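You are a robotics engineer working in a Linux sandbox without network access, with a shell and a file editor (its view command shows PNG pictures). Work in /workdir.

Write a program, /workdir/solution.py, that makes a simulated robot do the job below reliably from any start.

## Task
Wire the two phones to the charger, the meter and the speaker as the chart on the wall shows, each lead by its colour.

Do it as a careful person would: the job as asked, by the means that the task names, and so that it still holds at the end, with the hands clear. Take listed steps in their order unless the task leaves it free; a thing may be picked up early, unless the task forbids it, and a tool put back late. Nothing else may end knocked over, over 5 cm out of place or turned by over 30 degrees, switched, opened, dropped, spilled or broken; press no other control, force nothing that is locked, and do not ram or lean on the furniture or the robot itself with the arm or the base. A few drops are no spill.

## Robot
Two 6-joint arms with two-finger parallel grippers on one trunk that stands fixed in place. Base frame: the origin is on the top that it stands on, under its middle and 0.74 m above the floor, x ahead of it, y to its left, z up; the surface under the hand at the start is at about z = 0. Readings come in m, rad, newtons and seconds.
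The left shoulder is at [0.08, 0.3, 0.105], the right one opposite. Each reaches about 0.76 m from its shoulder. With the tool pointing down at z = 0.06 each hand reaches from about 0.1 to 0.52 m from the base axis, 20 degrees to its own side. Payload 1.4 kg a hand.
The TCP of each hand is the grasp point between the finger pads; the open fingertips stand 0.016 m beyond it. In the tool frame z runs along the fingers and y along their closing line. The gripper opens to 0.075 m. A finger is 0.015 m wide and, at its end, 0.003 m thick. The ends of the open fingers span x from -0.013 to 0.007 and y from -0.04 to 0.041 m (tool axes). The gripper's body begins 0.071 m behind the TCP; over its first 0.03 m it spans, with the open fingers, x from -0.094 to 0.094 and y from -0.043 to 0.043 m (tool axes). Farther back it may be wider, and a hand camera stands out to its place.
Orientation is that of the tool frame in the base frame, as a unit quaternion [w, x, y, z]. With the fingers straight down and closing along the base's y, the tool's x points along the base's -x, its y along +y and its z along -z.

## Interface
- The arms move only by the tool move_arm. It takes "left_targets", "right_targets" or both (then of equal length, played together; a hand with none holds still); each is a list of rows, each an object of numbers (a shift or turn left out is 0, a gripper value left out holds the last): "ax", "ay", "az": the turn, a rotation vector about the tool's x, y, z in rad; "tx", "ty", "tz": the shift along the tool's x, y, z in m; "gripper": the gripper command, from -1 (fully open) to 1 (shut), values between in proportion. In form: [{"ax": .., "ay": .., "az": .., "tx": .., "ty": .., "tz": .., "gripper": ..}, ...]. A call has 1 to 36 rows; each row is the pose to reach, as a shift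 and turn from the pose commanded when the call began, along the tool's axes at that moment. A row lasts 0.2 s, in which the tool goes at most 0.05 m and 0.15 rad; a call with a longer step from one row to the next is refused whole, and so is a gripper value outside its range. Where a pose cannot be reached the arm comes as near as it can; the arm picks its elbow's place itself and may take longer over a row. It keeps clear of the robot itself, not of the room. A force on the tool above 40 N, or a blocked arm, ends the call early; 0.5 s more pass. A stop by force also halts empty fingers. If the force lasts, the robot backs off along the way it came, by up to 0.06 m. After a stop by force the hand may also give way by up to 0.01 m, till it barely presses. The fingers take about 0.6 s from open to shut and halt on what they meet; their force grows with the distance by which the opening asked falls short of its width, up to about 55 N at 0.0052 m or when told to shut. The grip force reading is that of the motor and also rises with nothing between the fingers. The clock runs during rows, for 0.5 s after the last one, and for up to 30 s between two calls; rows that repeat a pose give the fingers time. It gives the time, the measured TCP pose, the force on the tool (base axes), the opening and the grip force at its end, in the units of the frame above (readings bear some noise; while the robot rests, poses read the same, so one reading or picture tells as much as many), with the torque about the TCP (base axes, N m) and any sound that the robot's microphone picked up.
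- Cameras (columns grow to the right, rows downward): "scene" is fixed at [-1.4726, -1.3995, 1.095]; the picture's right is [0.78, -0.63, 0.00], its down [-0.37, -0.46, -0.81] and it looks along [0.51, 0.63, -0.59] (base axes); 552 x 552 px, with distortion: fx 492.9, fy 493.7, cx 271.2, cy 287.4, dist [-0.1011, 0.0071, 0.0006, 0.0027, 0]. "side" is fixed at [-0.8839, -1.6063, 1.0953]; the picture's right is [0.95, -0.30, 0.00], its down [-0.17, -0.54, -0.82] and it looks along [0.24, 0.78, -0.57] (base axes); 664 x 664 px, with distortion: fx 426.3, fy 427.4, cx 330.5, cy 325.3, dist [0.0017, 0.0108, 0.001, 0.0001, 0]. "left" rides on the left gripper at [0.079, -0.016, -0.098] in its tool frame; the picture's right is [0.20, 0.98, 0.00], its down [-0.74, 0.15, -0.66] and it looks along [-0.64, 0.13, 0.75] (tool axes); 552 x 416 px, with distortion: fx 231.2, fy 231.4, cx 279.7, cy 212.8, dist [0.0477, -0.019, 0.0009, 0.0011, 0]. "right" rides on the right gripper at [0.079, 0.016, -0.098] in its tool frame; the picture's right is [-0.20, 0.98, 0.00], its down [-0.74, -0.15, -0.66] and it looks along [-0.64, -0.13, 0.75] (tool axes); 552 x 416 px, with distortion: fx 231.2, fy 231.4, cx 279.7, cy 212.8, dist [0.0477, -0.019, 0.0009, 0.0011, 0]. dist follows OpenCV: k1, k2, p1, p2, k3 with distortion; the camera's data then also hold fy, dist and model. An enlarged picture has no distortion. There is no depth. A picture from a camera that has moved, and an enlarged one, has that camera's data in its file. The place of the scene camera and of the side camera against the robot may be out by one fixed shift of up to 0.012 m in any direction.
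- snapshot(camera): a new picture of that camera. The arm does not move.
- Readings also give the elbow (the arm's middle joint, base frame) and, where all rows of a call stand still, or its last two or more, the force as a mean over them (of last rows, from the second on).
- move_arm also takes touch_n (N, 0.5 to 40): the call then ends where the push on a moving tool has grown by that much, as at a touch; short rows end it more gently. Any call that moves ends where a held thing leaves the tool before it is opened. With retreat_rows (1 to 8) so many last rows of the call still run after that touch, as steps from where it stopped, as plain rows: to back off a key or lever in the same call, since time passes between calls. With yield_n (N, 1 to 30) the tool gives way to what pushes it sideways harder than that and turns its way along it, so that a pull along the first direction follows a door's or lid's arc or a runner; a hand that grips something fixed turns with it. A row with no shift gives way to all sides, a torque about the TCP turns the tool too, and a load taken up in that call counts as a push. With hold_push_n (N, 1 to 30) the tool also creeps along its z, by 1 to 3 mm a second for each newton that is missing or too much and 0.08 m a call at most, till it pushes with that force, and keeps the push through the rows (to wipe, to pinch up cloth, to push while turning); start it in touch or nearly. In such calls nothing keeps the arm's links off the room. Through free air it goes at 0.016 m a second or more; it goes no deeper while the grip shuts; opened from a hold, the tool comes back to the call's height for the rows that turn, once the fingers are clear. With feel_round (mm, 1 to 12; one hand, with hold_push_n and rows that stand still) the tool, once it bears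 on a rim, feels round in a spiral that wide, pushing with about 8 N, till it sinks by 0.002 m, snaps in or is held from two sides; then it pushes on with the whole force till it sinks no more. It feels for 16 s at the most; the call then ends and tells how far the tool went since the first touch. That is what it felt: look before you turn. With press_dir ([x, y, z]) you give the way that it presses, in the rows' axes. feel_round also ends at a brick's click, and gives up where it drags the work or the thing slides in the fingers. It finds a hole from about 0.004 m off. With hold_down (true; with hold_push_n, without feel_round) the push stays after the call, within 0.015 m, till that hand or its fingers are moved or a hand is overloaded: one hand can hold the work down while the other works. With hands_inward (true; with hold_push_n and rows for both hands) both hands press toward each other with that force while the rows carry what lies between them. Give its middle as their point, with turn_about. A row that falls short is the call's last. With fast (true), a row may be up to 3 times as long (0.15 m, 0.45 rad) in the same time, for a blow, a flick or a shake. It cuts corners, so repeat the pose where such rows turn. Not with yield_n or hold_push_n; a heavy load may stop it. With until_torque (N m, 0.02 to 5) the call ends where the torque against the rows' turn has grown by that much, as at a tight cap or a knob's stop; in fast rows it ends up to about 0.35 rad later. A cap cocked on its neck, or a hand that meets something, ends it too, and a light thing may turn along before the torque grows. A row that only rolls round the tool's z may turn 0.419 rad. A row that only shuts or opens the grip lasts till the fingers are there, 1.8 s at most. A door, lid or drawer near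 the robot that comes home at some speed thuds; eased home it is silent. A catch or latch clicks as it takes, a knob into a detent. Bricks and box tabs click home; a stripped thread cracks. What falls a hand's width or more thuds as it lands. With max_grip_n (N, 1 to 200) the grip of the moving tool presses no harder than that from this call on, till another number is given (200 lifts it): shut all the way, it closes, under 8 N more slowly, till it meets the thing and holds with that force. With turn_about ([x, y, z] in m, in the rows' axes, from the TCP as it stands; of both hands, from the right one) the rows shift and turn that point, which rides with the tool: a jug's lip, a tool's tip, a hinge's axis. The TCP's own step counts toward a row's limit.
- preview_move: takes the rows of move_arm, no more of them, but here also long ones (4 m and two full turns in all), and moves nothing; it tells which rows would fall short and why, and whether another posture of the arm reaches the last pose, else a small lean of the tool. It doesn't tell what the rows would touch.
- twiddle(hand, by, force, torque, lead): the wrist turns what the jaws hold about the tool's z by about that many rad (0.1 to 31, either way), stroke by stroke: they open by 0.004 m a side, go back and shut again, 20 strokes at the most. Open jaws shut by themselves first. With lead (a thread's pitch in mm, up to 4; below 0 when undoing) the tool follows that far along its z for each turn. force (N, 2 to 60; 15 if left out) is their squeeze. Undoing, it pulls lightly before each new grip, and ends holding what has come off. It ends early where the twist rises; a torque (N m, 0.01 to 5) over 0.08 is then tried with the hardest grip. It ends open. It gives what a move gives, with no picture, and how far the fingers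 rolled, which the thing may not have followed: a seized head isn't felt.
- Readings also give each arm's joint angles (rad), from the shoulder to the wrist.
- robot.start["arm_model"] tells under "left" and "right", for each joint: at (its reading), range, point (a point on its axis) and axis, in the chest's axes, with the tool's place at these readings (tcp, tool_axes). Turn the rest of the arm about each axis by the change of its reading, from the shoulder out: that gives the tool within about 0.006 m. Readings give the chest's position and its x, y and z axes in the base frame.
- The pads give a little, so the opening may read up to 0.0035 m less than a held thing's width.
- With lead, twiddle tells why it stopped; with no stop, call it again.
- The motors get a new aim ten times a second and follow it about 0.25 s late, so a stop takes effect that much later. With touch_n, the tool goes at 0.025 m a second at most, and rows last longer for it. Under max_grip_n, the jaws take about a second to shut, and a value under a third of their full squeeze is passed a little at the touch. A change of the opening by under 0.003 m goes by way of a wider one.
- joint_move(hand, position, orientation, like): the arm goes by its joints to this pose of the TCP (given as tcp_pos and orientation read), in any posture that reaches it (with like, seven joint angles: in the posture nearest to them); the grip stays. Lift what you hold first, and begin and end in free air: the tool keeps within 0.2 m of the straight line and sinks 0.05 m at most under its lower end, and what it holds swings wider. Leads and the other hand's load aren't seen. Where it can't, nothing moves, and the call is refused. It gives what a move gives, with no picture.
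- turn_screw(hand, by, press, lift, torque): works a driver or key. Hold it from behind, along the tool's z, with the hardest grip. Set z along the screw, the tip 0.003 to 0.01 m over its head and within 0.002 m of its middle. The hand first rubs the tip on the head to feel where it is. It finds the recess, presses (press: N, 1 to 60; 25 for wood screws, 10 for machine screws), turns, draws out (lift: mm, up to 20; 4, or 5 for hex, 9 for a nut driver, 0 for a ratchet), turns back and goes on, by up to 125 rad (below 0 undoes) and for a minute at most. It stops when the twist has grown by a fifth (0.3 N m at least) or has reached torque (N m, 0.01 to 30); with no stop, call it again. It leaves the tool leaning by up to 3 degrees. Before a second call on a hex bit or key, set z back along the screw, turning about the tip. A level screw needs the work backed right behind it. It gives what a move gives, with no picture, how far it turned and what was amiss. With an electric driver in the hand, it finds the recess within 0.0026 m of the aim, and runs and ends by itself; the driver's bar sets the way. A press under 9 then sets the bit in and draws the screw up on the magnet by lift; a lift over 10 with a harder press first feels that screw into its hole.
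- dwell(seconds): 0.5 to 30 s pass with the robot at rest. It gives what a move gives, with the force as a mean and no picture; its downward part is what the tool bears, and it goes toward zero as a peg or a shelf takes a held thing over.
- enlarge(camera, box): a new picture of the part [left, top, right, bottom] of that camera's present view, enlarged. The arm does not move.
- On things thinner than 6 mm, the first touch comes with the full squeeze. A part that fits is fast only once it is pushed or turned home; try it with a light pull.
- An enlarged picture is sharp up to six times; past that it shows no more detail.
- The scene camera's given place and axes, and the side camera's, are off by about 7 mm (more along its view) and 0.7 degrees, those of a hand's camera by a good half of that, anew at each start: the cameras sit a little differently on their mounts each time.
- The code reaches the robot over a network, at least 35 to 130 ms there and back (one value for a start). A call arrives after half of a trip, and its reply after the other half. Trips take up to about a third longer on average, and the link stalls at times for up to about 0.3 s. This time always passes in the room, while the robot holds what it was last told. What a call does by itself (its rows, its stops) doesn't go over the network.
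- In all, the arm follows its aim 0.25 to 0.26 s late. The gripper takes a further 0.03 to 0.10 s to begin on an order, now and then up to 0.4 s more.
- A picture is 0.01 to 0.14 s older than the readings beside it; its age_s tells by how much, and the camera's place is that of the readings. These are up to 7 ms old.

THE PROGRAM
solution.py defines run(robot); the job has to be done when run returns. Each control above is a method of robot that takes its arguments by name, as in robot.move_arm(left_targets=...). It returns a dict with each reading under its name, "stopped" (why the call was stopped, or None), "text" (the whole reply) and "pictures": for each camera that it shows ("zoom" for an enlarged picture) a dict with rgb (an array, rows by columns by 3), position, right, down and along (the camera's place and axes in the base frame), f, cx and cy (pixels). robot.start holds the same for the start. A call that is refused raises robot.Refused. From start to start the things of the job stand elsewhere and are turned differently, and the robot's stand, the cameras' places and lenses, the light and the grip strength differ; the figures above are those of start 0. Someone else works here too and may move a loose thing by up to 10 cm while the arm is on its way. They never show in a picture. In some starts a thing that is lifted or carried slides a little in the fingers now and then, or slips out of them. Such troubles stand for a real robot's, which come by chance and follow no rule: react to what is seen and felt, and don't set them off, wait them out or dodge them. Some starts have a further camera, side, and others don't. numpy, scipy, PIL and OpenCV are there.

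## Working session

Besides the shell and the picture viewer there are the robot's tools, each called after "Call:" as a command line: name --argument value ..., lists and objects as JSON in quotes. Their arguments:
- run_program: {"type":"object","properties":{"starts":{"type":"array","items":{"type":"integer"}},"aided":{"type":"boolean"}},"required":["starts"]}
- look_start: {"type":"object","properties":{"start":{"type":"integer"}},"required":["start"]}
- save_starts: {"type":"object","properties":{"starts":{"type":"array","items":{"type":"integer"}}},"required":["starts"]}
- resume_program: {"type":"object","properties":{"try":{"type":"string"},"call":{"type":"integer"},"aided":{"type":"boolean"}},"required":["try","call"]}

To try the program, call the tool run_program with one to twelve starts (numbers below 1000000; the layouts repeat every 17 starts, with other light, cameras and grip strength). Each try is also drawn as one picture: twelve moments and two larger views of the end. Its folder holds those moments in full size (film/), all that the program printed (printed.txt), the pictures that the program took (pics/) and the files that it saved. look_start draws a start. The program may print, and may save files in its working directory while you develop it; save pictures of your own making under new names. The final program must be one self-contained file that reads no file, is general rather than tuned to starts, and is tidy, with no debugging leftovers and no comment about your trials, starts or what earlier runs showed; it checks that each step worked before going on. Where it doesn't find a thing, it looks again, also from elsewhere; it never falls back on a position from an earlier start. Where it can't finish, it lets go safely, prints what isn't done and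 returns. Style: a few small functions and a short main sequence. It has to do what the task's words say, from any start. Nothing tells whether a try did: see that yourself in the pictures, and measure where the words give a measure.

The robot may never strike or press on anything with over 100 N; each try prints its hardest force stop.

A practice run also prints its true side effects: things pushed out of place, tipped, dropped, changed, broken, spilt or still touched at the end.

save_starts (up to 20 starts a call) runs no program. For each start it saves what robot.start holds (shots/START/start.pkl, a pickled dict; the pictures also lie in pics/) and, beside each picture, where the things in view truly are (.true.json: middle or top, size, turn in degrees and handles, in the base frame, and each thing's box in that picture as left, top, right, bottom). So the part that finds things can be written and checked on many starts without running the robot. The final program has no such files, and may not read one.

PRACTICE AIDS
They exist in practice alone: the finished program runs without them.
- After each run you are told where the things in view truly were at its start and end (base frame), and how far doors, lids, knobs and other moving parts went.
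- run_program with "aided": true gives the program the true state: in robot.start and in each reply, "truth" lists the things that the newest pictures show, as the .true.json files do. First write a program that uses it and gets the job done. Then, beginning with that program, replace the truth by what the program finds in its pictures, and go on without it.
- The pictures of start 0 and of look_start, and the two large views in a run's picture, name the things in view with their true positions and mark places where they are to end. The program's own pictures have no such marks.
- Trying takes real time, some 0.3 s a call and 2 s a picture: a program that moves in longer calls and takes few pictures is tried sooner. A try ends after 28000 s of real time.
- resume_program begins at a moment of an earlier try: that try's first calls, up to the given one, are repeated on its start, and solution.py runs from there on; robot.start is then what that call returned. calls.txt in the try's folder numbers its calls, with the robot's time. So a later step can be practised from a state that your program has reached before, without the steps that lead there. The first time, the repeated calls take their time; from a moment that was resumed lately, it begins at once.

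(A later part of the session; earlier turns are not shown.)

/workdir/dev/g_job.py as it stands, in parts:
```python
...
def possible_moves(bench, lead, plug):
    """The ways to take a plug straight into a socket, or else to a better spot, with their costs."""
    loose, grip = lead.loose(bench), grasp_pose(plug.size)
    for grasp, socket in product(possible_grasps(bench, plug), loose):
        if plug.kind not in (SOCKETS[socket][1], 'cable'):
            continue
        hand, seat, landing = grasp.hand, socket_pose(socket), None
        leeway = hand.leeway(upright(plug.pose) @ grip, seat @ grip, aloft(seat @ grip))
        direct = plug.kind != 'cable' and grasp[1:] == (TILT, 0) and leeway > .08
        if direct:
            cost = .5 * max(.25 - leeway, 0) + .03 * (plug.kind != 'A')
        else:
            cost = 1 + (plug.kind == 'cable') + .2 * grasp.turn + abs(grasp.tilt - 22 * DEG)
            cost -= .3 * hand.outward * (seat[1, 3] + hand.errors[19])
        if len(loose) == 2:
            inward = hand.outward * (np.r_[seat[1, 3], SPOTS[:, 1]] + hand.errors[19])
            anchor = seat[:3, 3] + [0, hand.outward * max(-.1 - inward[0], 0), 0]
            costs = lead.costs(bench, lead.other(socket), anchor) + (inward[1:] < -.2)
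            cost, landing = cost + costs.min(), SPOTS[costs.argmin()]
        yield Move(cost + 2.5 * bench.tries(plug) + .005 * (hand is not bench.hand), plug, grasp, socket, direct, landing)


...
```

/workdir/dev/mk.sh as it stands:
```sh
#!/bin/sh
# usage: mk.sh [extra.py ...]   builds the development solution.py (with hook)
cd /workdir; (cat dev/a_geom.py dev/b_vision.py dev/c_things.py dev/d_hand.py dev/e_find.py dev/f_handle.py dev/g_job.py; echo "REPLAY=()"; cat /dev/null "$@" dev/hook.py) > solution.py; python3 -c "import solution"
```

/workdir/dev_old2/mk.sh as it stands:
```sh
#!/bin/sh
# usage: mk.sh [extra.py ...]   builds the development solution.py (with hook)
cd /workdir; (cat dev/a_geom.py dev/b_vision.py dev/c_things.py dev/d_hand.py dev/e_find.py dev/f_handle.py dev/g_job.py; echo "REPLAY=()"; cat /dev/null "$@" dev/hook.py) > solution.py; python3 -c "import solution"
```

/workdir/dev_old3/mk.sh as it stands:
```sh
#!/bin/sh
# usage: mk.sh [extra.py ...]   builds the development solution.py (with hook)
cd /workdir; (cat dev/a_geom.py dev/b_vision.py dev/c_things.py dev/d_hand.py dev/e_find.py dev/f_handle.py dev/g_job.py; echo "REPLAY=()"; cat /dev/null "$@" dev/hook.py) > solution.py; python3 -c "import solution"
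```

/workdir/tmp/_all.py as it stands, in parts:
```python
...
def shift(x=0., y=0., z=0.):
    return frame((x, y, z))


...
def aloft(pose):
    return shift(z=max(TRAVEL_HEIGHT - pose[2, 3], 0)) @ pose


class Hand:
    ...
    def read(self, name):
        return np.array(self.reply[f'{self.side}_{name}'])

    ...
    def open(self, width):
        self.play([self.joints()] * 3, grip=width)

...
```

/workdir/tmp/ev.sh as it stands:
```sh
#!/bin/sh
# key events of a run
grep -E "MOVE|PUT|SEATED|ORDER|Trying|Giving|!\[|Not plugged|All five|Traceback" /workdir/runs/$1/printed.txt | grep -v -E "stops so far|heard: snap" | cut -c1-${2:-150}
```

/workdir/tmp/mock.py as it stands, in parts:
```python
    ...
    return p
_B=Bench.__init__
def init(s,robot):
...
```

```bash
cd /workdir && cat >> tmp/mock_patch.py <<'EOF'
EOF
sed -i 's/^_B=Bench.__init__$/_reach=Hand.reach\ndef reach(s,t,j):\n    try: return _reach(s,t,j)\n    except Trouble:\n        print("   REACH",[f.name+":%d"%f.lineno for f in traceback.extract_stack()[-5:-1]],s.side,fmt(t),j.round(2),"from",fmt(s.pose()),"leeway",s.leeway(t)); raise\nHand.reach=reach\n_B=Bench.__init__/' tmp/mock.py; (python3 tmp/mock.py 1 8 9 > tmp/m_a.txt 2>&1 & python3 tmp/mock.py 12 14 13 > tmp/m_b.txt 2>&1; wait); cat tmp/m_[ab].txt | grep -v "All five" | cut -c1-260
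```

```text
   REACH ['plug_in:1076', 'push:66', 'push:1056', 'press:1041'] right [70.4 2.0 57.6 | -0.0 140.0 0.0] [0.83 0.87 0.88 0.65 2.29 0.78] from [64.8 -17.0 106.3 | 14.7 122.8 2.2] leeway -1.0
Laying a plug down again: a place is out of reach
1 t 580 calls 257 pics 165 lim 0.10 cpu 42 0.25 oralA0.09(-160,-220) orar bla>lj1.23(-120,80) (-120,160,0) blalj0.03(-120,180) blal redrb0.07(-120,50) (-120,-30,0) redrb0.07(-120,50) redl blu>rA1.03(-120,50) (-120,-40,0) blurA0.02(-120,50) blul purlA0.00(-120,
   REACH ['make_move:1188', 'plug_in:1079', 'let_go:944', 'go:565'] right [-16.4 70.0 112.1 | -0.0 140.0 0.0] [0.92 1.08 0.44 1.15 2.11 0.79] from [-6.8 70.0 50.6 | -0.0 140.0 0.0] leeway -1.0
Trying again: a place is out of reach
   REACH ['run:1237', 'connect:1213', 'let_go:944', 'go:565'] right [-16.4 70.0 112.1 | -0.0 140.0 0.0] [0.92 1.08 0.44 1.15 2.11 0.79] from [-6.8 70.0 50.6 | -0.0 140.0 0.0] leeway -1.0
8 t 460 calls 217 pics 149 lim 0.10 cpu 30 0.50 oralA0.08(-150,-230) orar blalj0.03(-120,180) blal redlb0.08(-120,60) redl blurC0.06(-120,-40) blu>r (-120,-40,0) blur purrA0.00(-120,-270) purr
   REACH ['plug_in:1076', 'push:66', 'push:1056', 'press:1041'] left [70.7 -186.0 58.6 | 0.0 140.0 -0.0] [0.81 0.8  1.   0.58 2.28 0.75] from [64.8 -169.2 109.3 | -14.7 122.5 -2.5] leeway -1.0
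Laying a plug down again: a place is out of reach
9 t 520 calls 236 pics 163 lim 0.13 cpu 31 0.25 oralA0.09(-80,-230) orar blalj0.03(-120,180) blal redrb0.07(-120,50) redl blurA0.02(-120,50) blul purlA0.00(-120,-270) (-120,-190,0) purrA0.00(-120,-270) purr
   REACH ['make_move:1188', 'plug_in:1079', 'let_go:944', 'go:565'] right [58.7 2.0 119.0 | -0.0 140.0 0.0] [0.86 1.13 0.32 1.2  2.08 0.73] from [68.4 2.0 57.5 | -0.0 140.0 0.0] leeway -1.0
Trying again: a place is out of reach
   REACH ['run:1237', 'connect:1213', 'let_go:944', 'go:565'] right [58.7 2.0 119.0 | -0.0 140.0 0.0] [0.86 1.13 0.32 1.2  2.08 0.73] from [68.4 2.0 57.5 | -0.0 140.0 0.0] leeway -1.0
12 t 430 calls 195 pics 134 lim 0.02 cpu 27 0.00 purrA0.00(-120,-270) purr oralC0.03(-120,-70) oral blalj0.03(-120,180) blal redrb0.07(-120,50) redl blurA0.02(-120,50) blul
   REACH ['plug_in:1076', 'push:66', 'push:1056', 'press:1041'] left [44.3 -146.0 59.1 | 0.0 140.0 -0.0] [0.85 0.86 0.92 0.71 2.21 0.76] from [38.5 -137.0 88.5 | -9.1 129.2 -1.7] leeway -1.0
Laying a plug down again: a place is out of reach
14 t 527 calls 248 pics 175 lim 0.10 cpu 35 0.25 oralC0.04(-120,-70) (-90,-210,0) orarC0.04(-120,-70) orar blalj0.03(-120,180) blal redlb0.08(-120,60) redl blurA0.02(-120,50) blul purrA0.00(-120,-270) purr
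   REACH ['make_move:1188', 'plug_in:1079', 'let_go:944', 'go:565'] left [5.3 -146.0 120.5 | 0.0 140.0 -0.0] [0.86 1.01 0.55 1.09 2.08 0.73] from [14.9 -146.0 59.1 | 0.0 140.0 -0.0] leeway -1.0
Trying again: a place is out of reach
   REACH ['run:1237', 'connect:1213', 'let_go:944', 'go:565'] left [5.3 -146.0 120.5 | 0.0 140.0 -0.0] [0.86 1.01 0.55 1.09 2.08 0.73] from [14.9 -146.0 59.1 | 0.0 140.0 -0.0] leeway -1.0
13 t 470 calls 224 pics 161 lim 0.11 cpu 30 0.50 oralC0.12(-120,20) oral blalj0.03(-120,180) blal redlb0.08(-120,60) redl blurA0.02(-120,50) blul purrA0.00(-120,-270) purr
```

```bash
cd /workdir && python3 - <<'EOF'
def sub(path, old, new, count=1):
    s=open(path).read(); assert s.count(old)>=1,(path,old); open(path,'w').write(s.replace(old,new,count))
sub('dev/g_job.py','seat @ grip, aloft(seat @ grip))','seat @ grip, shift(.01, 0, .065) @ seat @ grip)')
EOF
sh dev/mk.sh
```

```text
(no output)
```

Call:
run_program --starts '[0,2,10,7]'

```text
start 0: the program ran to its end; ended at 726 s after 509 calls; force stops 0; side effects: none; picture: runs/019_start0/film.png
truly, at the start (base frame, m): black lead middle [0.278, 0.228, 0.002]; black plug middle [0.386, 0.232, 0.005], turned -102.0 degrees; black plug middle [0.374, 0.179, 0.005], turned -102.0 degrees; orange lead middle [0.263, 0.038, 0.002]; orange plug middle [0.35, 0.099, 0.005], turned -70.0 degrees; red lead middle [0.308, -0.079, 0.003]; red plug middle [0.413, -0.07, 0.006], turned -72.0 degrees; purple lead middle [0.187, -0.07, 0.002]; blue lead middle [0.271, -0.258, 0.002]; blue plug middle [0.375, -0.25, 0.004], turned -101.0 degrees; blue plug middle [0.367, -0.303, 0.005], turned -101.0 degrees; pink phone middle [0.531, -0.263, 0.038], turned -90.0 degrees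; test speaker middle [0.499, 0.175, 0.066], turned -90.0 degrees; red swivel cap middle [0.308, -0.38, 0.007], turned -90.0 degrees; charge meter middle [0.494, -0.166, 0.052], turned -90.0 degrees; guide disc middle [0.46, -0.435, 0.009], turned -90.0 degrees
truly, at the end (base frame, m): black lead middle [0.368, 0.105, 0.025]; black plug middle [0.452, 0.098, 0.037], turned -90.0 degrees; black plug middle [0.454, 0.155, 0.046], turned -90.0 degrees; orange lead middle [0.352, -0.109, 0.022]; orange plug middle [0.451, -0.082, 0.046], turned -90.0 degrees; orange plug middle [0.449, -0.146, 0.045], turned -90.0 degrees; red lead middle [0.362, 0.094, 0.023]; purple lead middle [0.385, -0.185, 0.023]; purple plug middle [0.451, -0.186, 0.046], turned -90.0 degrees; purple plug middle [0.45, -0.263, 0.037], turned -91.0 degrees; blue lead middle [0.354, 0.014, 0.021]; blue plug middle [0.45, 0.071, 0.038], turned -90.0 degrees; blue plug middle [0.452, -0.04, 0.046], turned -90.0 degrees; purple swivel cap middle [0.308, -0.428, 0.007], turned -90.0 degrees; blue swivel cap middle [0.26, -0.428, 0.007], turned -90.0 degrees; red swivel cap middle [0.308, -0.38, 0.007], turned -90.0 degrees
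70.0]
[458]   examine blue (13, 8) [-162.3 42.1 3.3 | -3.5 0.7 68.3] 0.98
[458]   examine blue (8, 13) [-165.6 41.8 9.0 | 20.4 13.5 69.1] 0.73
[458]   spot 1.0 [-195.4 -42.2 4.0 | -0.0 -0.0 -110.0]
[458]   spot 1.0 [-203.3 -76.8 4.0 | -0.0 -0.0 -100.0]
[458] MOVE blue white phone USB (13, 8) [-162.3 42.1 3.3 | -3.5 0.7 68.3] True right 40 0 cost 0.03 None 663.0
[460]  plug [-164.3 46.0 5.0 | -0.2 0.4 69.3] [2.8 3.3 1.9 | 2.4 -2.0 1.0] 0.98
[460]   crowded 0.0
[462]  miss [2.8 -0.5 3.1 | -0.0 0.5 0.1]
[463]  width 12.4 (13, 8) 8.3
[467]  held [1.2 -0.3 -0.9 | 0.2 -1.4 0.7] 0.82
[469]   shelf 0 0.9 134 [0.3 -0.4 -0.8 | -0.2 0.4 -0.2]
[471]   shelf 0 0.88 145 [0.0 -0.4 -0.9 | -0.3 0.3 -0.3]
[471]  aim [-0.7 -1.2 -1.3 | -0.3 -0.2 0.1]
[473]   shelf 0 0.9 144 [0.0 -0.3 -1.2 | -0.2 0.2 -0.3]
[473]  aim [-1.0 0.4 1.2 | 0.2 0.4 -0.0]
[475]   shelf 0 0.91 145 [-0.0 -0.6 -1.1 | -0.2 0.4 -0.3]
[475]  aim [0.2 -0.7 -1.2 | -0.1 -0.3 -0.1]
[477]   shelf 0 0.93 147 [0.4 -0.5 -0.9 | -0.0 0.2 -0.2]
[477]  aim [-0.2 -0.6 0.7 | -0.0 -0.2 -0.2]
[479]   shelf 0 0.89 145 [0.3 0.1 -1.3 | -0.1 0.3 -0.3]
[479]   push 0 [-1.6 0.6 1.1 | 0.0 0.0 0.0] [-1.6 -0.9 -0.6] 
[481]   shelf 0 0.91 145 [1.0 0.7 -1.5 | -0.1 0.3 -0.3]
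[481]   push 2 [0.5 0.6 1.0 | 0.0 0.0 0.0] [-4.  -1.1 -0.3] 
[483]   shelf 0 0.92 144 [1.6 1.4 -1.9 | -0.3 0.5 -0.3]
[483]   push 4.5 [1.4 0.8 1.1 | 0.0 0.0 0.0] [-4.3 -0.3  1.4] 
[485]   shelf 0 0.89 147 [2.4 2.4 -2.2 | -0.4 0.6 -0.4]
[485]   push 7 [2.6 0.9 1.1 | 0.0 0.0 0.0] [-8.  -1.2  1.2] 
  ![486] heard: snap
[487]   shelf 0 0.91 149 [3.2 3.2 -2.3 | -0.6 0.8 -0.5]
[487]   push 10 [6.3 0.7 1.5 | 0.0 0.0 0.0] [-7.1  0.  -0.5] snap
[488] SEATED white phone USB
[493]   shelf 0 0.86 194 [0.8 -0.3 -0.8 | -0.2 -0.4 -0.4]
[494] inspect speaker 5 V [-0.4 0.4 0.2 | -0.1 -0.0 0.3] 0.96
[495] inspect white phone jack [1.3 -0.4 -1.2 | 1.1 -0.2 0.1] 0.63
[496] inspect white phone USB [-0.0 0.6 0.5 | -0.0 0.5 -0.3] 0.95
[497] inspect speaker AUX [-1.0 0.0 1.8 | 0.6 -1.4 0.4] 0.8
[499]   shelf 0 0.8 348 [1.5 -0.7 1.7 | -0.2 -0.4 -0.1]
[500] inspect charger 1 [-0.7 0.8 1.3 | 0.2 -0.0 0.1] 1.0
[501] inspect charger 5 V [0.4 0.6 0.6 | -0.9 -0.0 -0.4] 0.99
[502] inspect charger 2 [-0.2 0.7 1.0 | 0.0 -0.5 0.0] 1.0
[505]   shelf 0 0.82 211 [0.6 -0.3 -0.1 | -0.2 -0.4 0.1]
[506] inspect meter OUT [0.7 0.5 -0.2 | 0.2 -0.3 0.3] 0.75
[507] inspect pink phone USB [0.0 0.7 -0.0 | -0.4 0.4 -1.1] 0.99
[508] inspect meter IN [-0.8 0.2 0.1 | 1.1 -1.5 0.1] 1.0
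All five leads are plugged in.

start 2: the program ran to its end; ended at 691 s after 472 calls; force stops 1, the hardest at 48 N; side effects: none; picture: runs/019_start2/film.png
truly, at the start (base frame, m): black lead middle [0.298, 0.386, 0.002]; black plug middle [0.404, 0.365, 0.005], turned -116.0 degrees; black plug middle [0.381, 0.316, 0.005], turned -116.0 degrees; orange lead middle [0.307, 0.206, 0.002]; orange plug middle [0.406, 0.244, 0.005], turned -84.0 degrees; orange plug middle [0.411, 0.19, 0.004], turned -84.0 degrees; red lead middle [0.241, 0.119, 0.002]; red plug middle [0.348, 0.123, 0.006], turned -103.0 degrees; red plug middle [0.336, 0.07, 0.006], turned -103.0 degrees; purple lead middle [0.292, 0.038, 0.002]; blue lead middle [0.206, -0.087, 0.002]; test speaker middle [0.499, 0.325, 0.066], turned -90.0 degrees; lock knob middle [0.365, -0.33, 0.009], turned -90.0 degrees; guide disc middle [0.46, -0.285, 0.009], turned -90.0 degrees; purple swivel cap middle [0.308, -0.278, 0.007], turned -90.0 degrees; green swivel cap middle [0.308, -0.326, 0.007], turned -90.0 degrees
truly, at the end (base frame, m): black lead middle [0.361, 0.295, 0.023]; black plug middle [0.454, 0.247, 0.038], turned -90.0 degrees; black plug middle [0.454, 0.305, 0.046], turned -54.0 degrees; orange lead middle [0.354, 0.028, 0.023]; orange plug middle [0.452, 0.068, 0.046], turned -90.0 degrees; orange plug middle [0.45, 0.004, 0.046], turned -90.0 degrees; red lead middle [0.364, 0.239, 0.025]; red plug middle [0.452, 0.345, 0.046], turned -89.0 degrees; red plug middle [0.452, 0.152, 0.046], turned -90.0 degrees; purple lead middle [0.352, -0.079, 0.021]; purple plug middle [0.452, -0.036, 0.046], turned -90.0 degrees; purple plug middle [0.45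, -0.113, 0.037], turned -90.0 degrees; blue lead middle [0.353, 0.163, 0.021]; green swivel cap middle [0.308, -0.326, 0.007], turned -90.0 degrees; lock knob middle [0.365, -0.33, 0.009], turned -90.0 degrees; green bit middle [0.27, -0.585, 0.031], turned -90.0 degrees
elf 0 0.66 250 [1.1 0.9 1.2 | 0.1 -0.1 0.2]
[428]   spot 1.0 [-102.0 -67.6 4.0 | 0.0 0.0 40.0]
[428]   spot 0.59 [-96.2 -184.4 4.0 | -0.0 -0.0 -160.0]
[428]   spot 0.57 [-49.0 -164.0 4.0 | -0.0 -0.0 -180.0]
[428]   spot 0.57 [-135.3 -218.5 4.0 | -0.0 -0.0 -150.0]
[429]   spot 1.0 [-102.0 -67.6 4.0 | 0.0 0.0 40.0]
[429]   examine orange (16, 9) [-101.8 -69.2 4.2 | -2.8 0.9 36.7] 0.97
[429]   examine orange (9, 16) [-104.8 -68.0 10.5 | 29.3 8.4 37.6] 0.63
[429]   spot 1.0 [-169.0 -121.4 4.0 | -0.0 -0.0 -140.0]
[429]   spot 0.93 [-185.4 -141.0 4.0 | -0.0 -0.0 -130.0]
[429] MOVE orange charger 2 (16, 9) [-101.8 -69.2 4.2 | -2.8 0.9 36.7] True left 40 0 cost 0.00 None 642.4
[431]  plug [-103.1 -68.9 3.9 | -1.0 1.5 37.9] [-0.8 1.0 -0.3 | 1.9 -0.1 1.2] 0.99
[431]   crowded 0.0
[433]  miss [1.8 -0.1 0.0 | 0.1 0.1 0.1]
[434]  width 15.2 (16, 9) 12.5
[438]  held [-2.4 0.5 -0.4 | -0.1 -1.7 -0.1] 0.95
[440]   shelf 0 0.66 108 [-0.6 -0.4 -1.0 | -0.0 0.2 0.2]
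[442]   shelf 0 0.71 117 [-0.7 -0.6 -1.5 | 0.1 0.3 0.2]
[442]  aim [-1.4 0.2 0.2 | 0.1 0.4 0.0]
[444]   shelf 0 0.69 119 [-0.6 -0.7 -1.8 | 0.1 0.3 0.1]
[444]   push 0 [0.4 -0.4 1.3 | 0.0 0.0 0.0] [-1.5  0.8  0.1] 
[446]   shelf 0 0.58 125 [1.2 -1.0 -4.3 | 1.4 0.2 0.6]
[446]   push 2 [-1.3 -1.0 2.8 | 0.0 0.0 0.0] [-3.3 -0.1  0.1] 
[448]   shelf 0 0.71 120 [0.5 -1.5 -1.8 | 0.2 0.6 0.3]
[448]   push 4.5 [2.8 -0.5 1.2 | 0.0 0.0 0.0] [-4.3 -0.2  0.9] 
[450]   shelf 0 0.7 121 [1.2 -1.9 -1.7 | 0.2 0.7 0.4]
[450]   push 7 [3.9 -0.7 1.2 | 0.0 0.0 0.0] [-7.3 -0.6  1.7] 
  ![451] heard: snap
[452]   shelf 0 0.7 128 [1.9 -4.5 -2.3 | 0.1 0.8 0.4]
[452]   push 10 [8.3 -2.5 1.3 | 0.0 0.0 0.0] [-8.8  0.5 -1. ] snap
[453] SEATED charger 2
[457]   shelf 0 0.85 165 [0.2 0.1 -0.6 | 0.0 -0.2 -0.1]
[458] inspect white phone jack [-0.6 0.1 1.4 | -0.5 -0.7 0.3] 0.87
[459] inspect speaker AUX [-0.7 0.2 1.7 | 0.4 -1.2 0.3] 0.85
[460] inspect speaker 5 V [0.5 0.0 0.1 | -0.0 0.0 -0.0] 0.6
[461] inspect white phone USB [-0.3 0.0 0.6 | 0.0 0.5 -0.0] 0.86
[463]   shelf 0 0.82 306 [0.7 -0.3 0.1 | -0.1 -0.4 0.1]
[464] inspect charger 1 [0.5 0.4 -0.0 | -0.3 0.2 0.1] 0.98
[465] inspect charger 2 [-0.2 0.5 0.8 | 0.2 0.6 -0.1] 1.0
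[466] inspect charger 5 V [0.4 0.3 0.1 | -0.1 0.1 0.0] 0.88
[468]   shelf 0 0.78 308 [2.5 -0.6 1.4 | -0.2 -0.3 0.1]
[469] inspect meter OUT [1.1 0.5 0.2 | 0.2 -1.3 0.0] 0.84
[470] inspect pink phone USB [-0.4 0.8 1.0 | 0.2 -0.5 -0.3] 0.97
[471] inspect meter IN [0.7 0.4 0.1 | -0.3 0.4 0.6] 1.0
All five leads are plugged in.

start 10: the program ran to its end; ended at 694 s after 480 calls; force stops 0; side effects: none; picture: runs/019_start10/film.png
truly, at the start (base frame, m): black lead middle [0.259, 0.362, 0.002]; black plug middle [0.361, 0.4, 0.005], turned -84.0 degrees; black plug middle [0.367, 0.347, 0.005], turned -84.0 degrees; orange lead middle [0.255, 0.258, 0.002]; orange plug middle [0.36, 0.266, 0.005], turned -101.0 degrees; orange plug middle [0.349, 0.213, 0.004], turned -101.0 degrees; red lead middle [0.199, 0.143, 0.002]; red plug middle [0.305, 0.15, 0.006], turned -101.0 degrees; red plug middle [0.295, 0.097, 0.006], turned -101.0 degrees; purple lead middle [0.265, -0.02, 0.002]; purple plug middle [0.357, 0.032, 0.005], turned -75.0 degrees; purple plug middle [0.37, -0.02, 0.004], turned -75.0 degrees; blue lead middle [0.188, -0.046, 0.003]; blue plug middle [0.288, -0.079, 0.005], turned -124.0 degrees; blue plug middle [0.259, -0.125, 0.005], turned -123.0 degrees; test speaker middle [0.449, 0.325, 0.066], turned -90.0 degrees
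truly, at the end (base frame, m): black lead middle [0.303, 0.273, 0.018]; black plug middle [0.404, 0.305, 0.046], turned -90.0 degrees; black plug middle [0.404, 0.247, 0.037], turned -90.0 degrees; orange lead middle [0.304, 0.045, 0.023]; orange plug middle [0.402, 0.068, 0.046], turned -90.0 degrees; orange plug middle [0.4, 0.004, 0.046], turned -90.0 degrees; red lead middle [0.311, 0.249, 0.025]; red plug middle [0.402, 0.345, 0.046], turned -89.0 degrees; red plug middle [0.402, 0.152, 0.046], turned -90.0 degrees; purple lead middle [0.302, -0.072, 0.021]; purple plug middle [0.402, -0.036, 0.046], turned -90.0 degrees; purple plug middle [0.4, -0.113, 0.038], turned -90.0 degrees; blue lead middle [0.304, 0.163, 0.02]; blue plug middle [0.4, 0.22, 0.038], turned -90.0 degrees; blue plug middle [0.402, 0.11, 0.046], turned -90.0 degrees; lock knob middle [0.315, -0.33, 0.009], turned -90.0 degrees
72
[429]   spot 0.99 [-184.5 -71.3 4.0 | 0.0 0.0 -60.0]
[429]   spot 0.98 [-144.0 -112.4 4.0 | 0.0 0.0 -40.0]
[429]   spot 0.98 [-164.6 -96.0 4.0 | 0.0 0.0 -50.0]
[429] MOVE orange meter IN (13, 8) [-105.5 -141.3 3.7 | 1.5 0.4 -37.4] True left 40 0 cost 0.03 None 635.7
[431]  plug [-104.3 -143.1 3.6 | 0.3 0.7 -37.7] [2.0 -0.7 -0.0 | -1.3 -0.1 -0.3] 1.0
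[431]   crowded 0.0
[433]  miss [1.0 -0.7 2.6 | -0.1 0.3 -0.0]
[434]  width 12.200000000000001 (13, 8) 8.9
[438]  held [2.2 0.7 -0.9 | -0.1 -1.1 0.3] 0.87
[440]   shelf 0 0.89 132 [-0.4 -0.1 -1.0 | 0.1 0.4 0.2]
[442]   shelf 0 0.89 140 [-0.4 -0.1 -0.6 | 0.1 0.3 0.1]
[442]  aim [-0.2 -1.5 0.8 | 0.3 0.2 0.1]
[444]   shelf 0 0.87 137 [-0.2 -0.2 -0.8 | 0.2 0.4 0.1]
[444]  aim [-0.9 0.2 -0.7 | -0.1 -0.1 -0.4]
[446]   shelf 0 0.89 136 [-0.3 -0.2 -0.7 | 0.1 0.3 0.1]
[446]  aim [0.5 1.1 -0.2 | 0.0 0.1 0.3]
[448]   shelf 0 0.89 138 [-0.2 -0.2 -0.5 | 0.1 0.2 0.1]
[448]  aim [0.4 -0.6 1.0 | -0.0 -0.1 -0.1]
[450]   shelf 0 0.89 136 [-0.3 -0.1 -0.8 | 0.1 0.3 0.2]
[450]  aim [-0.2 0.6 -0.8 | 0.3 0.2 0.1]
[452]   shelf 0 0.88 139 [-0.5 -0.4 -0.5 | 0.1 0.3 0.2]
[452]   push 0 [0.3 -1.6 0.7 | 0.0 0.0 0.0] [-1.5  0.3  1. ] 
[454]   shelf 0 0.88 140 [0.1 -0.6 -1.0 | 0.2 0.4 0.2]
[454]   push 2 [0.8 -1.2 1.0 | 0.0 0.0 0.0] [-3.8  0.5  0.7] 
[456]   shelf 0 0.87 140 [0.5 -0.9 -1.3 | 0.2 0.5 0.3]
[456]   push 4.5 [1.2 -1.1 1.0 | 0.0 0.0 0.0] [-5.5  0.5  0.6] 
[458]   shelf 0 0.87 141 [1.4 -1.4 -1.4 | 0.3 0.6 0.4]
[458]   push 7 [2.6 -0.4 1.0 | 0.0 0.0 0.0] [-6.9  0.6 -0.7] 
  ![459] heard: snap
[460]   shelf 0 0.88 144 [2.1 -1.8 -1.3 | 0.4 0.8 0.5]
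[460]   push 10 [7.0 -0.1 1.2 | 0.0 0.0 0.0] [-8.1 -1.7 -0.2] snap
[461] SEATED meter IN
[465]   shelf 0 0.83 191 [0.5 0.2 0.3 | -0.0 -0.2 -0.1]
[466] inspect speaker 5 V [0.6 0.7 0.4 | -0.3 -0.2 0.5] 0.86
[467] inspect white phone jack [-1.3 0.6 1.9 | -0.5 -1.1 0.2] 0.96
[468] inspect white phone USB [0.0 0.2 0.4 | -0.3 0.3 -0.2] 0.98
[469] inspect speaker AUX [-0.7 0.4 1.6 | 0.2 -1.3 0.2] 0.8
[471]   shelf 0 0.84 318 [-0.1 0.4 -0.3 | -0.1 0.1 -0.1]
[472] inspect charger 2 [0.3 0.5 0.7 | -0.3 0.1 -0.0] 1.0
[473] inspect charger 5 V [0.3 0.6 0.5 | -0.4 -0.2 -0.3] 0.75
[474] inspect charger 1 [0.2 0.2 0.5 | -0.1 0.0 -0.2] 1.0
[476]   shelf 0 0.8 335 [1.2 -1.1 1.0 | 0.0 -0.2 0.1]
[477] inspect meter IN [0.0 0.6 0.6 | -0.1 0.5 0.4] 0.99
[478] inspect pink phone USB [0.6 0.6 0.2 | -0.4 0.3 -0.2] 0.94
[479] inspect meter OUT [0.4 0.8 0.7 | -0.3 -0.6 0.0] 0.86
All five leads are plugged in.

start 7: the program ran to its end; ended at 599 s after 423 calls; force stops 0; side effects: none; picture: runs/019_start7/film.png
truly, at the start (base frame, m): black lead middle [0.193, 0.275, 0.003]; black plug middle [0.301, 0.287, 0.005], turned -99.0 degrees; black plug middle [0.293, 0.233, 0.006], turned -98.0 degrees; orange lead middle [0.299, 0.226, 0.002]; orange plug middle [0.404, 0.235, 0.005], turned -100.0 degrees; orange plug middle [0.394, 0.182, 0.004], turned -100.0 degrees; red lead middle [0.283, 0.055, 0.003]; red plug middle [0.365, 0.121, 0.006], turned -68.0 degrees; red plug middle [0.39, 0.072, 0.006], turned -67.0 degrees; purple lead middle [0.26, 0.03, 0.003]; purple plug middle [0.362, 0.013, 0.005], turned -112.0 degrees; purple plug middle [0.342, -0.037, 0.004], turned -111.0 degrees; blue lead middle [0.285, -0.111, 0.002]; blue plug middle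 [0.387, -0.089, 0.004], turned -93.0 degrees; blue plug middle [0.385, -0.143, 0.005], turned -93.0 degrees; test speaker middle [0.499, 0.325, 0.066], turned -90.0 degrees
truly, at the end (base frame, m): black lead middle [0.309, 0.304, 0.014]; black plug middle [0.454, 0.305, 0.046], turned -90.0 degrees; black plug middle [0.339, 0.245, 0.012], turned -89.0 degrees; orange lead middle [0.353, 0.041, 0.023]; orange plug middle [0.451, 0.068, 0.046], turned -90.0 degrees; orange plug middle [0.45, 0.004, 0.046], turned -90.0 degrees; red lead middle [0.362, 0.249, 0.019]; red plug middle [0.452, 0.345, 0.046], turned -89.0 degrees; red plug middle [0.45, 0.153, 0.045], turned -91.0 degrees; purple lead middle [0.352, -0.074, 0.021]; purple plug middle [0.451, -0.036, 0.046], turned -90.0 degrees; purple plug middle [0.45, -0.113, 0.038], turned -90.0 degrees; blue lead middle [0.222, 0.265, 0.004]; blue plug middle [0.334, 0.216, 0.011], turned -83.0 degrees; blue plug middle [0.156, 0.174, 0.006], turned 168.0 degrees; orange swivel cap middle [0.26, -0.326, 0.007], turned -90.0 degrees
(8, 13) [-111.4 -285.5 6.9 | -26.0 12.6 -38.3] 0.74
[371]   spot 0.98 [-144.0 -256.4 4.0 | 0.0 0.0 -40.0]
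[371]   spot 0.96 [-169.6 -236.0 4.0 | 0.0 0.0 -50.0]
[371] MOVE purple pink phone USB (13, 8) [-108.0 -286.0 2.6 | 3.3 0.5 -40.2] True right 40 0 cost 0.03 None 538.3
[373]  plug [-109.0 -286.3 2.1 | 0.5 0.6 -41.2] [-0.5 -0.9 -0.5 | -2.6 -0.8 -1.0] 0.99
[373]   crowded 0.0
[375]  miss [1.3 -0.1 0.3 | -0.3 0.1 0.0]
[376]  width 12.3 (13, 8) 7.7
[380]  held [-2.0 -0.3 -0.2 | 0.4 -1.3 0.6] 0.86
[382]   shelf 0 0.88 77 [-1.1 1.0 -1.6 | -0.2 0.3 0.1]
[384]   shelf 0 0.87 85 [-1.1 0.8 -1.2 | -0.3 0.3 0.1]
[384]  aim [-2.0 -0.9 1.1 | -0.1 0.1 0.1]
[386]   shelf 0 0.87 84 [-0.8 0.8 -1.5 | -0.2 0.3 0.0]
[386]  aim [0.8 -0.5 -1.7 | -0.1 0.1 0.0]
[388]   shelf 0 0.82 87 [-0.8 0.6 -1.3 | -0.2 0.3 0.0]
[388]  aim [-0.4 1.2 0.7 | 0.1 -0.2 -0.1]
[390]   shelf 0 0.87 84 [-0.8 0.7 -1.4 | -0.2 0.3 0.0]
[390]  aim [-0.8 -1.2 -0.2 | 0.0 0.1 0.1]
[392]   shelf 0 0.88 86 [-0.7 0.9 -1.4 | -0.3 0.3 -0.1]
[392]  aim [1.0 0.0 0.6 | -0.2 -0.3 -0.0]
[394]   shelf 0 0.83 87 [-0.7 0.7 -0.9 | -0.3 0.1 -0.0]
[394]   push 0 [-0.1 0.5 0.6 | 0.0 0.0 0.0] [-2.   0.1  0.1] 
[396]   shelf 0 0.84 87 [-0.1 0.8 -1.0 | -0.4 0.2 -0.1]
[396]   push 2 [1.3 0.6 0.4 | 0.0 0.0 0.0] [-2.5  0.1  1.4] 
[398]   shelf 0 0.86 87 [0.5 0.8 -1.4 | -0.4 0.4 -0.2]
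[398]   push 4.5 [1.4 0.6 0.7 | 0.0 0.0 0.0] [-5.1  0.1 -0.2] 
[400]   shelf 0 0.85 87 [1.0 0.8 -1.2 | -0.3 0.5 -0.3]
[400]   push 7 [3.0 0.6 0.6 | 0.0 0.0 0.0] [-6.9 -0.1 -0.4] 
  ![401] heard: snap
[402]   shelf 0 0.84 85 [1.6 0.6 -1.0 | -0.4 0.4 -0.4]
[402]   push 10 [7.2 0.6 1.0 | 0.0 0.0 0.0] [-9.6 -1.  -0.2] snap
[403] SEATED pink phone USB
[408]   shelf 0 0.73 181 [0.2 0.2 -1.9 | 0.1 0.0 -0.4]
[409] inspect speaker AUX [-0.7 0.0 1.9 | 0.4 -1.2 0.4] 0.86
[410] inspect white phone jack [-2.1 3.2 -0.2 | -1.2 0.1 -0.9] 0.57
[411] inspect white phone USB [-4.0 -0.2 -0.4 | 0.1 -0.0 -0.0] 0.17
[412] inspect speaker 5 V [0.6 0.4 0.5 | -0.4 -0.0 0.6] 0.87
[414]   shelf 0 0.77 311 [0.3 -0.7 0.1 | -0.2 -0.3 -0.2]
[415] inspect charger 2 [-0.3 0.7 0.7 | 0.2 -0.1 -0.3] 1.0
[416] inspect charger 1 [-0.0 0.0 -0.0 | 0.0 -0.0 -0.0] 0.1
[417] inspect charger 5 V [-1.8 0.5 0.4 | 0.1 -0.7 -0.6] 0.89
[419]   shelf 0 0.69 326 [1.4 -1.7 0.7 | -0.2 -0.1 0.1]
[420] inspect meter OUT [1.5 0.9 0.0 | 0.3 -0.8 0.1] 0.85
[421] inspect pink phone USB [-0.1 1.1 0.9 | 0.1 0.1 -0.0] 0.99
[422] inspect meter IN [-0.4 0.7 0.9 | -0.2 0.8 0.3] 0.97
All five leads are plugged in.
```

```bash
cd /workdir; for s in 7 2 0 10; do echo == $s; sh tmp/ev.sh 019_start$s 190; done
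```

```text
== 7
[38] ORDER ['orange', 'black', 'red', 'blue', 'purple'] 0.41000000000000003
[45] MOVE orange charger 2 (16, 9) [-46.9 83.6 4.1 | -0.0 -0.1 -9.8] True left 40 0 cost 0.10 [ -80. -190.] 67.8
[75] SEATED charger 2
[80] MOVE orange meter IN (13, 8) [-73.8 -196.9 3.6 | 1.2 -0.3 -47.9] True left 40 0 cost 0.03 None 125.4
[106] SEATED meter IN
[112] MOVE black white phone jack (10, 10) [-140.7 62.8 5.1 | -0.2 -0.2 -10.8] True left 40 0 cost 0.03 [-120.  180.] 164.9
[142] SEATED white phone jack
[147] MOVE black speaker AUX (10, 10) [-124.0 188.8 4.8 | 1.2 2.2 47.2] True left 40 0 cost 0.03 None 218.2
[175] SEATED speaker AUX
[183] MOVE red speaker 5 V (11, 11) [-87.3 -23.5 4.5 | -0.1 0.2 21.7] True left 40 0 cost 0.10 [-110.  130.] 259.6
[217] SEATED speaker 5 V
[222] MOVE red charger 5 V (11, 11) [-95.9 109.8 4.6 | 1.0 3.9 -27.0] True left 40 0 cost 0.03 None 318.9
[250] SEATED charger 5 V
[259] MOVE blue white phone USB (13, 8) [-62.8 -239.6 3.6 | -1.2 0.9 -2.7] True left 40 0 cost 0.07 [-100.  -20.] 362.1
[294] SEATED white phone USB
[299] MOVE blue charger 1 (16, 9) [-101.7 -7.3 3.9 | 5.2 10.1 -36.5] True left 40 0 cost 0.00 None 430.4
[329] SEATED charger 1
[335] MOVE purple meter OUT (16, 9) [-136.0 21.1 3.8 | -0.6 0.6 42.0] True left 40 0 cost 0.01 [-120. -270.] 472.7
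  ![343] heard: pop, thud, thud
[365] SEATED meter OUT
[371] MOVE purple pink phone USB (13, 8) [-108.0 -286.0 2.6 | 3.3 0.5 -40.2] True right 40 0 cost 0.03 None 538.3
[403] SEATED pink phone USB
All five leads are plugged in.
== 2
[38] ORDER ['black', 'red', 'blue', 'purple', 'orange'] 1.0
[43] MOVE black white phone jack (10, 10) [-48.8 207.7 7.7 | -0.7 -5.2 -27.2] True left 40 0 cost 0.03 [-120.  180.] 65.8
[73] SEATED white phone jack
[84] MOVE black speaker AUX (10, 10) [-135.1 178.9 4.4 | 0.6 2.2 69.5] True left 40 0 cost 0.03 None 125.5
[112] SEATED speaker AUX
[120] MOVE red speaker 5 V (11, 11) [-104.3 -29.7 4.9 | 0.0 1.4 -12.4] True left 40 0 cost 0.20 [-100.  120.] 172.9
[156] SEATED speaker 5 V
[161] MOVE red charger 5 V (11, 11) [-100.7 97.0 5.1 | 0.4 0.1 -34.1] True left 40 0 cost 0.03 None 233.3
Trying again: something lies against a red plug
[168] MOVE red charger 5 V (4, 4) [-165.0 141.6 2.0 | 0.0 0.0 -40.0] False left 22 0 cost 1.95 None 242.3
[174] PUT [-80.   0.   4.] 0 0.154
[181] MOVE red charger 5 V (11, 11) [-91.9 -1.8 4.7 | 0.6 2.0 -39.2] True left 40 0 cost 0.03 None 262.9
[207] SEATED charger 5 V
[216] MOVE blue white phone USB (13, 8) [-139.5 -234.1 2.5 | 0.6 0.2 -11.7] True left 40 0 cost 0.06 [-120.  -30.] 303.4
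  ![229] stopped in row 4 (left hand): the force on the tool passed its limit at 48 N (the readings are from after the stop); the commanded pose is now the measured one
[229] PUT [-170.   50.    4.] 0 0.199
[237] MOVE blue white phone USB (13, 8) [-153.0 57.0 3.2 | -0.3 5.5 11.5] True left 40 0 cost 0.06 [-130.  -20.] 358.6
[271] SEATED white phone USB
[276] MOVE blue charger 1 (16, 9) [-127.5 -20.2 3.3 | 3.7 2.8 -46.2] True left 40 0 cost 0.00 None 416.7
[300] SEATED charger 1
[306] MOVE purple meter OUT (16, 9) [-52.0 -123.7 4.2 | 1.5 0.2 -23.3] True left 40 0 cost 0.02 [-110. -270.] 453.8
[338] SEATED meter OUT
[344] MOVE purple pink phone USB (13, 8) [-96.0 -279.2 3.4 | 3.2 0.4 -43.0] True right 40 0 cost 0.03 None 517.8
[370] SEATED pink phone USB
[379] MOVE orange charger 2 (16, 9) [-45.9 95.4 5.3 | -1.2 0.7 8.1] True left 40 0 cost 0.02 [-120. -150.] 563.7
  ![387] stopped in row 8 (left hand): the held thing left the tool; the commanded pose is now the measured one
Trying again: stopped in row 8 (left hand): the held thing left the tool; the commanded pose is now the measured one
[394] MOVE orange meter IN (13, 8) [-30.3 41.8 5.2 | 3.3 0.9 4.1] True left 40 0 cost 0.04 [-120.  -70.] 583.9
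[424] SEATED meter IN
[429] MOVE orange charger 2 (16, 9) [-101.8 -69.2 4.2 | -2.8 0.9 36.7] True left 40 0 cost 0.00 None 642.4
[453] SEATED charger 2
All five leads are plugged in.
== 0
[38] ORDER ['purple', 'orange', 'black', 'red', 'blue'] 0.6944444444444444
[44] MOVE purple pink phone USB (13, 8) [-159.4 -90.0 2.5 | -1.0 1.0 3.4] True right 40 0 cost 0.03 [-120. -180.] 59.2
  ![53] heard: thud
[72] SEATED pink phone USB
[77] MOVE purple meter OUT (16, 9) [-137.6 -176.2 2.9 | -4.5 5.1 51.4] True right 40 0 cost 0.00 None 110.5
[107] SEATED meter OUT
[115] MOVE orange charger 2 (16, 9) [-102.9 103.0 4.0 | -0.6 0.6 20.0] True right 40 0 cost 0.02 [-110. -150.] 153.6
[145] SEATED charger 2
[150] MOVE orange meter IN (8, 13) [-98.6 -186.2 12.6 | -27.7 4.0 -46.1] False right 22 0 cost 0.96 None 212.0
Trying again: the fingers do not close on a orange plug alone
[161] MOVE orange meter IN (4, 4) [-132.0 -147.4 2.0 | 0.0 0.0 -40.0] False right 22 0 cost 1.96 None 226.0
  ![166] stopped in row 2 (right hand): the held thing left the tool; the commanded pose is now the measured one
Trying again: stopped in row 2 (right hand): the held thing left the tool; the commanded pose is now the measured one
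[175] MOVE orange meter IN (4, 4) [-140.6 -132.0 2.0 | 0.0 0.0 -50.0] False right 22 0 cost 1.96 None 242.8
[181] PUT [-110. -140.    4.] 0 0.029
[188] MOVE orange meter IN (13, 8) [-141.3 -190.6 2.7 | 6.3 9.7 -56.9] True right 40 0 cost 0.03 None 264.3
[214] SEATED meter IN
[221] MOVE black white phone jack (10, 10) [-68.5 230.1 5.4 | -2.6 -1.8 -12.8] True left 40 0 cost 0.03 [-120.  180.] 303.1
[253] SEATED white phone jack
[258] MOVE black speaker AUX (10, 10) [-128.4 181.5 2.4 | 2.9 10.0 100.3] False right 40 0 cost 1.37 None 300.7
Trying again: a black plug is no longer where it was
[267] MOVE black speaker AUX (4, 4) [-129.8 82.4 2.0 | 0.0 0.0 20.0] False left 22 0 cost 1.95 None 378.6
[273] PUT [-120.  180.    4.] 0 0.003
  ![275] stopped in row 10 (left hand): the arm was blocked; the commanded pose is now the measured one
Trying again: stopped in row 10 (left hand): the arm was blocked; the commanded pose is now the measured one
[280] MOVE black speaker AUX (10, 10) [-80.0 226.2 6.3 | 0.3 0.5 81.6] False left 22 0 cost 0.95 None 399.9
[287] PUT [-120.  180.    4.] 0 0.003
[294] MOVE black speaker AUX (10, 10) [-89.3 207.9 6.0 | -0.5 3.9 61.6] True left 40 0 cost 0.03 None 423.9
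[320] SEATED speaker AUX
[330] MOVE red charger 5 V (11, 11) [-167.3 -128.5 4.1 | 0.9 -2.2 81.1] True right 40 0 cost 0.13 [-120.  180.] 472.5
[362] SEATED charger 5 V
[368] MOVE red speaker 5 V (11, 11) [-109.1 172.1 4.4 | 0.5 -0.2 54.2] True left 40 0 cost 0.03 None 538.9
[400] SEATED speaker 5 V
[409] MOVE blue white phone USB (13, 8) [-74.1 -252.5 2.6 | -0.1 0.3 -10.3] True right 40 0 cost 0.04 [-120.  -10.] 588.5
Trying again: something lies against a blue plug
[419] MOVE blue charger 1 (16, 9) [-84.4 -305.3 3.7 | -0.1 0.6 -10.6] True right 40 0 cost 0.06 [-160.   10.] 602.1
[453] SEATED charger 1
[458] MOVE blue white phone USB (13, 8) [-162.3 42.1 3.3 | -3.5 0.7 68.3] True right 40 0 cost 0.03 None 663.0
[488] SEATED white phone USB
All five leads are plugged in.
== 10
[38] ORDER ['black', 'red', 'blue', 'purple', 'orange'] 1.0
[45] MOVE black white phone jack (10, 10) [-37.2 199.6 5.5 | 8.3 -0.6 6.4] True left 40 0 cost 0.04 [-120.  180.] 68.2
[75] SEATED white phone jack
[84] MOVE black speaker AUX (10, 10) [-119.2 190.1 3.6 | -0.9 1.3 41.6] True left 40 0 cost 0.03 None 125.0
[116] SEATED speaker AUX
[124] MOVE red speaker 5 V (11, 11) [-96.3 -2.2 4.6 | -0.1 -0.1 -11.2] True left 40 0 cost 0.16 [-120.   30.] 172.7
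[152] SEATED speaker 5 V
[157] MOVE red charger 5 V (11, 11) [-124.6 30.4 4.0 | 1.1 2.3 -58.4] True left 40 0 cost 0.03 None 223.7
[187] SEATED charger 5 V
[196] MOVE blue charger 1 (16, 9) [-143.4 -281.5 2.7 | 0.5 0.8 -32.7] True right 40 0 cost 0.03 [-140.   10.] 274.5
[219] PUT [-120.  -70.    4.] 0 0.0
[228] MOVE blue white phone USB (13, 8) [-130.7 31.8 4.7 | 1.5 3.2 35.9] True left 40 0 cost 0.05 [-110.  -20.] 342.2
[266] SEATED white phone USB
[271] MOVE blue charger 1 (16, 9) [-92.5 -32.1 3.8 | 1.9 2.8 -37.1] True left 40 0 cost 0.00 None 408.9
[301] SEATED charger 1
[310] MOVE purple meter OUT (16, 9) [-44.0 -113.9 4.5 | -0.6 0.6 15.0] True right 40 0 cost 0.00 [-120. -270.] 459.3
[340] SEATED meter OUT
[345] MOVE purple pink phone USB (13, 8) [-108.3 -282.6 2.7 | 2.8 0.9 -43.1] True right 40 0 cost 0.03 None 517.6
[379] SEATED pink phone USB
[392] MOVE orange charger 2 (16, 9) [-41.3 113.6 4.4 | 0.6 0.2 -10.4] True left 40 0 cost 0.03 [-120. -140.] 577.4
[424] SEATED charger 2
[429] MOVE orange meter IN (13, 8) [-105.5 -141.3 3.7 | 1.5 0.4 -37.4] True left 40 0 cost 0.03 None 635.7
[461] SEATED meter IN
All five leads are plugged in.
```

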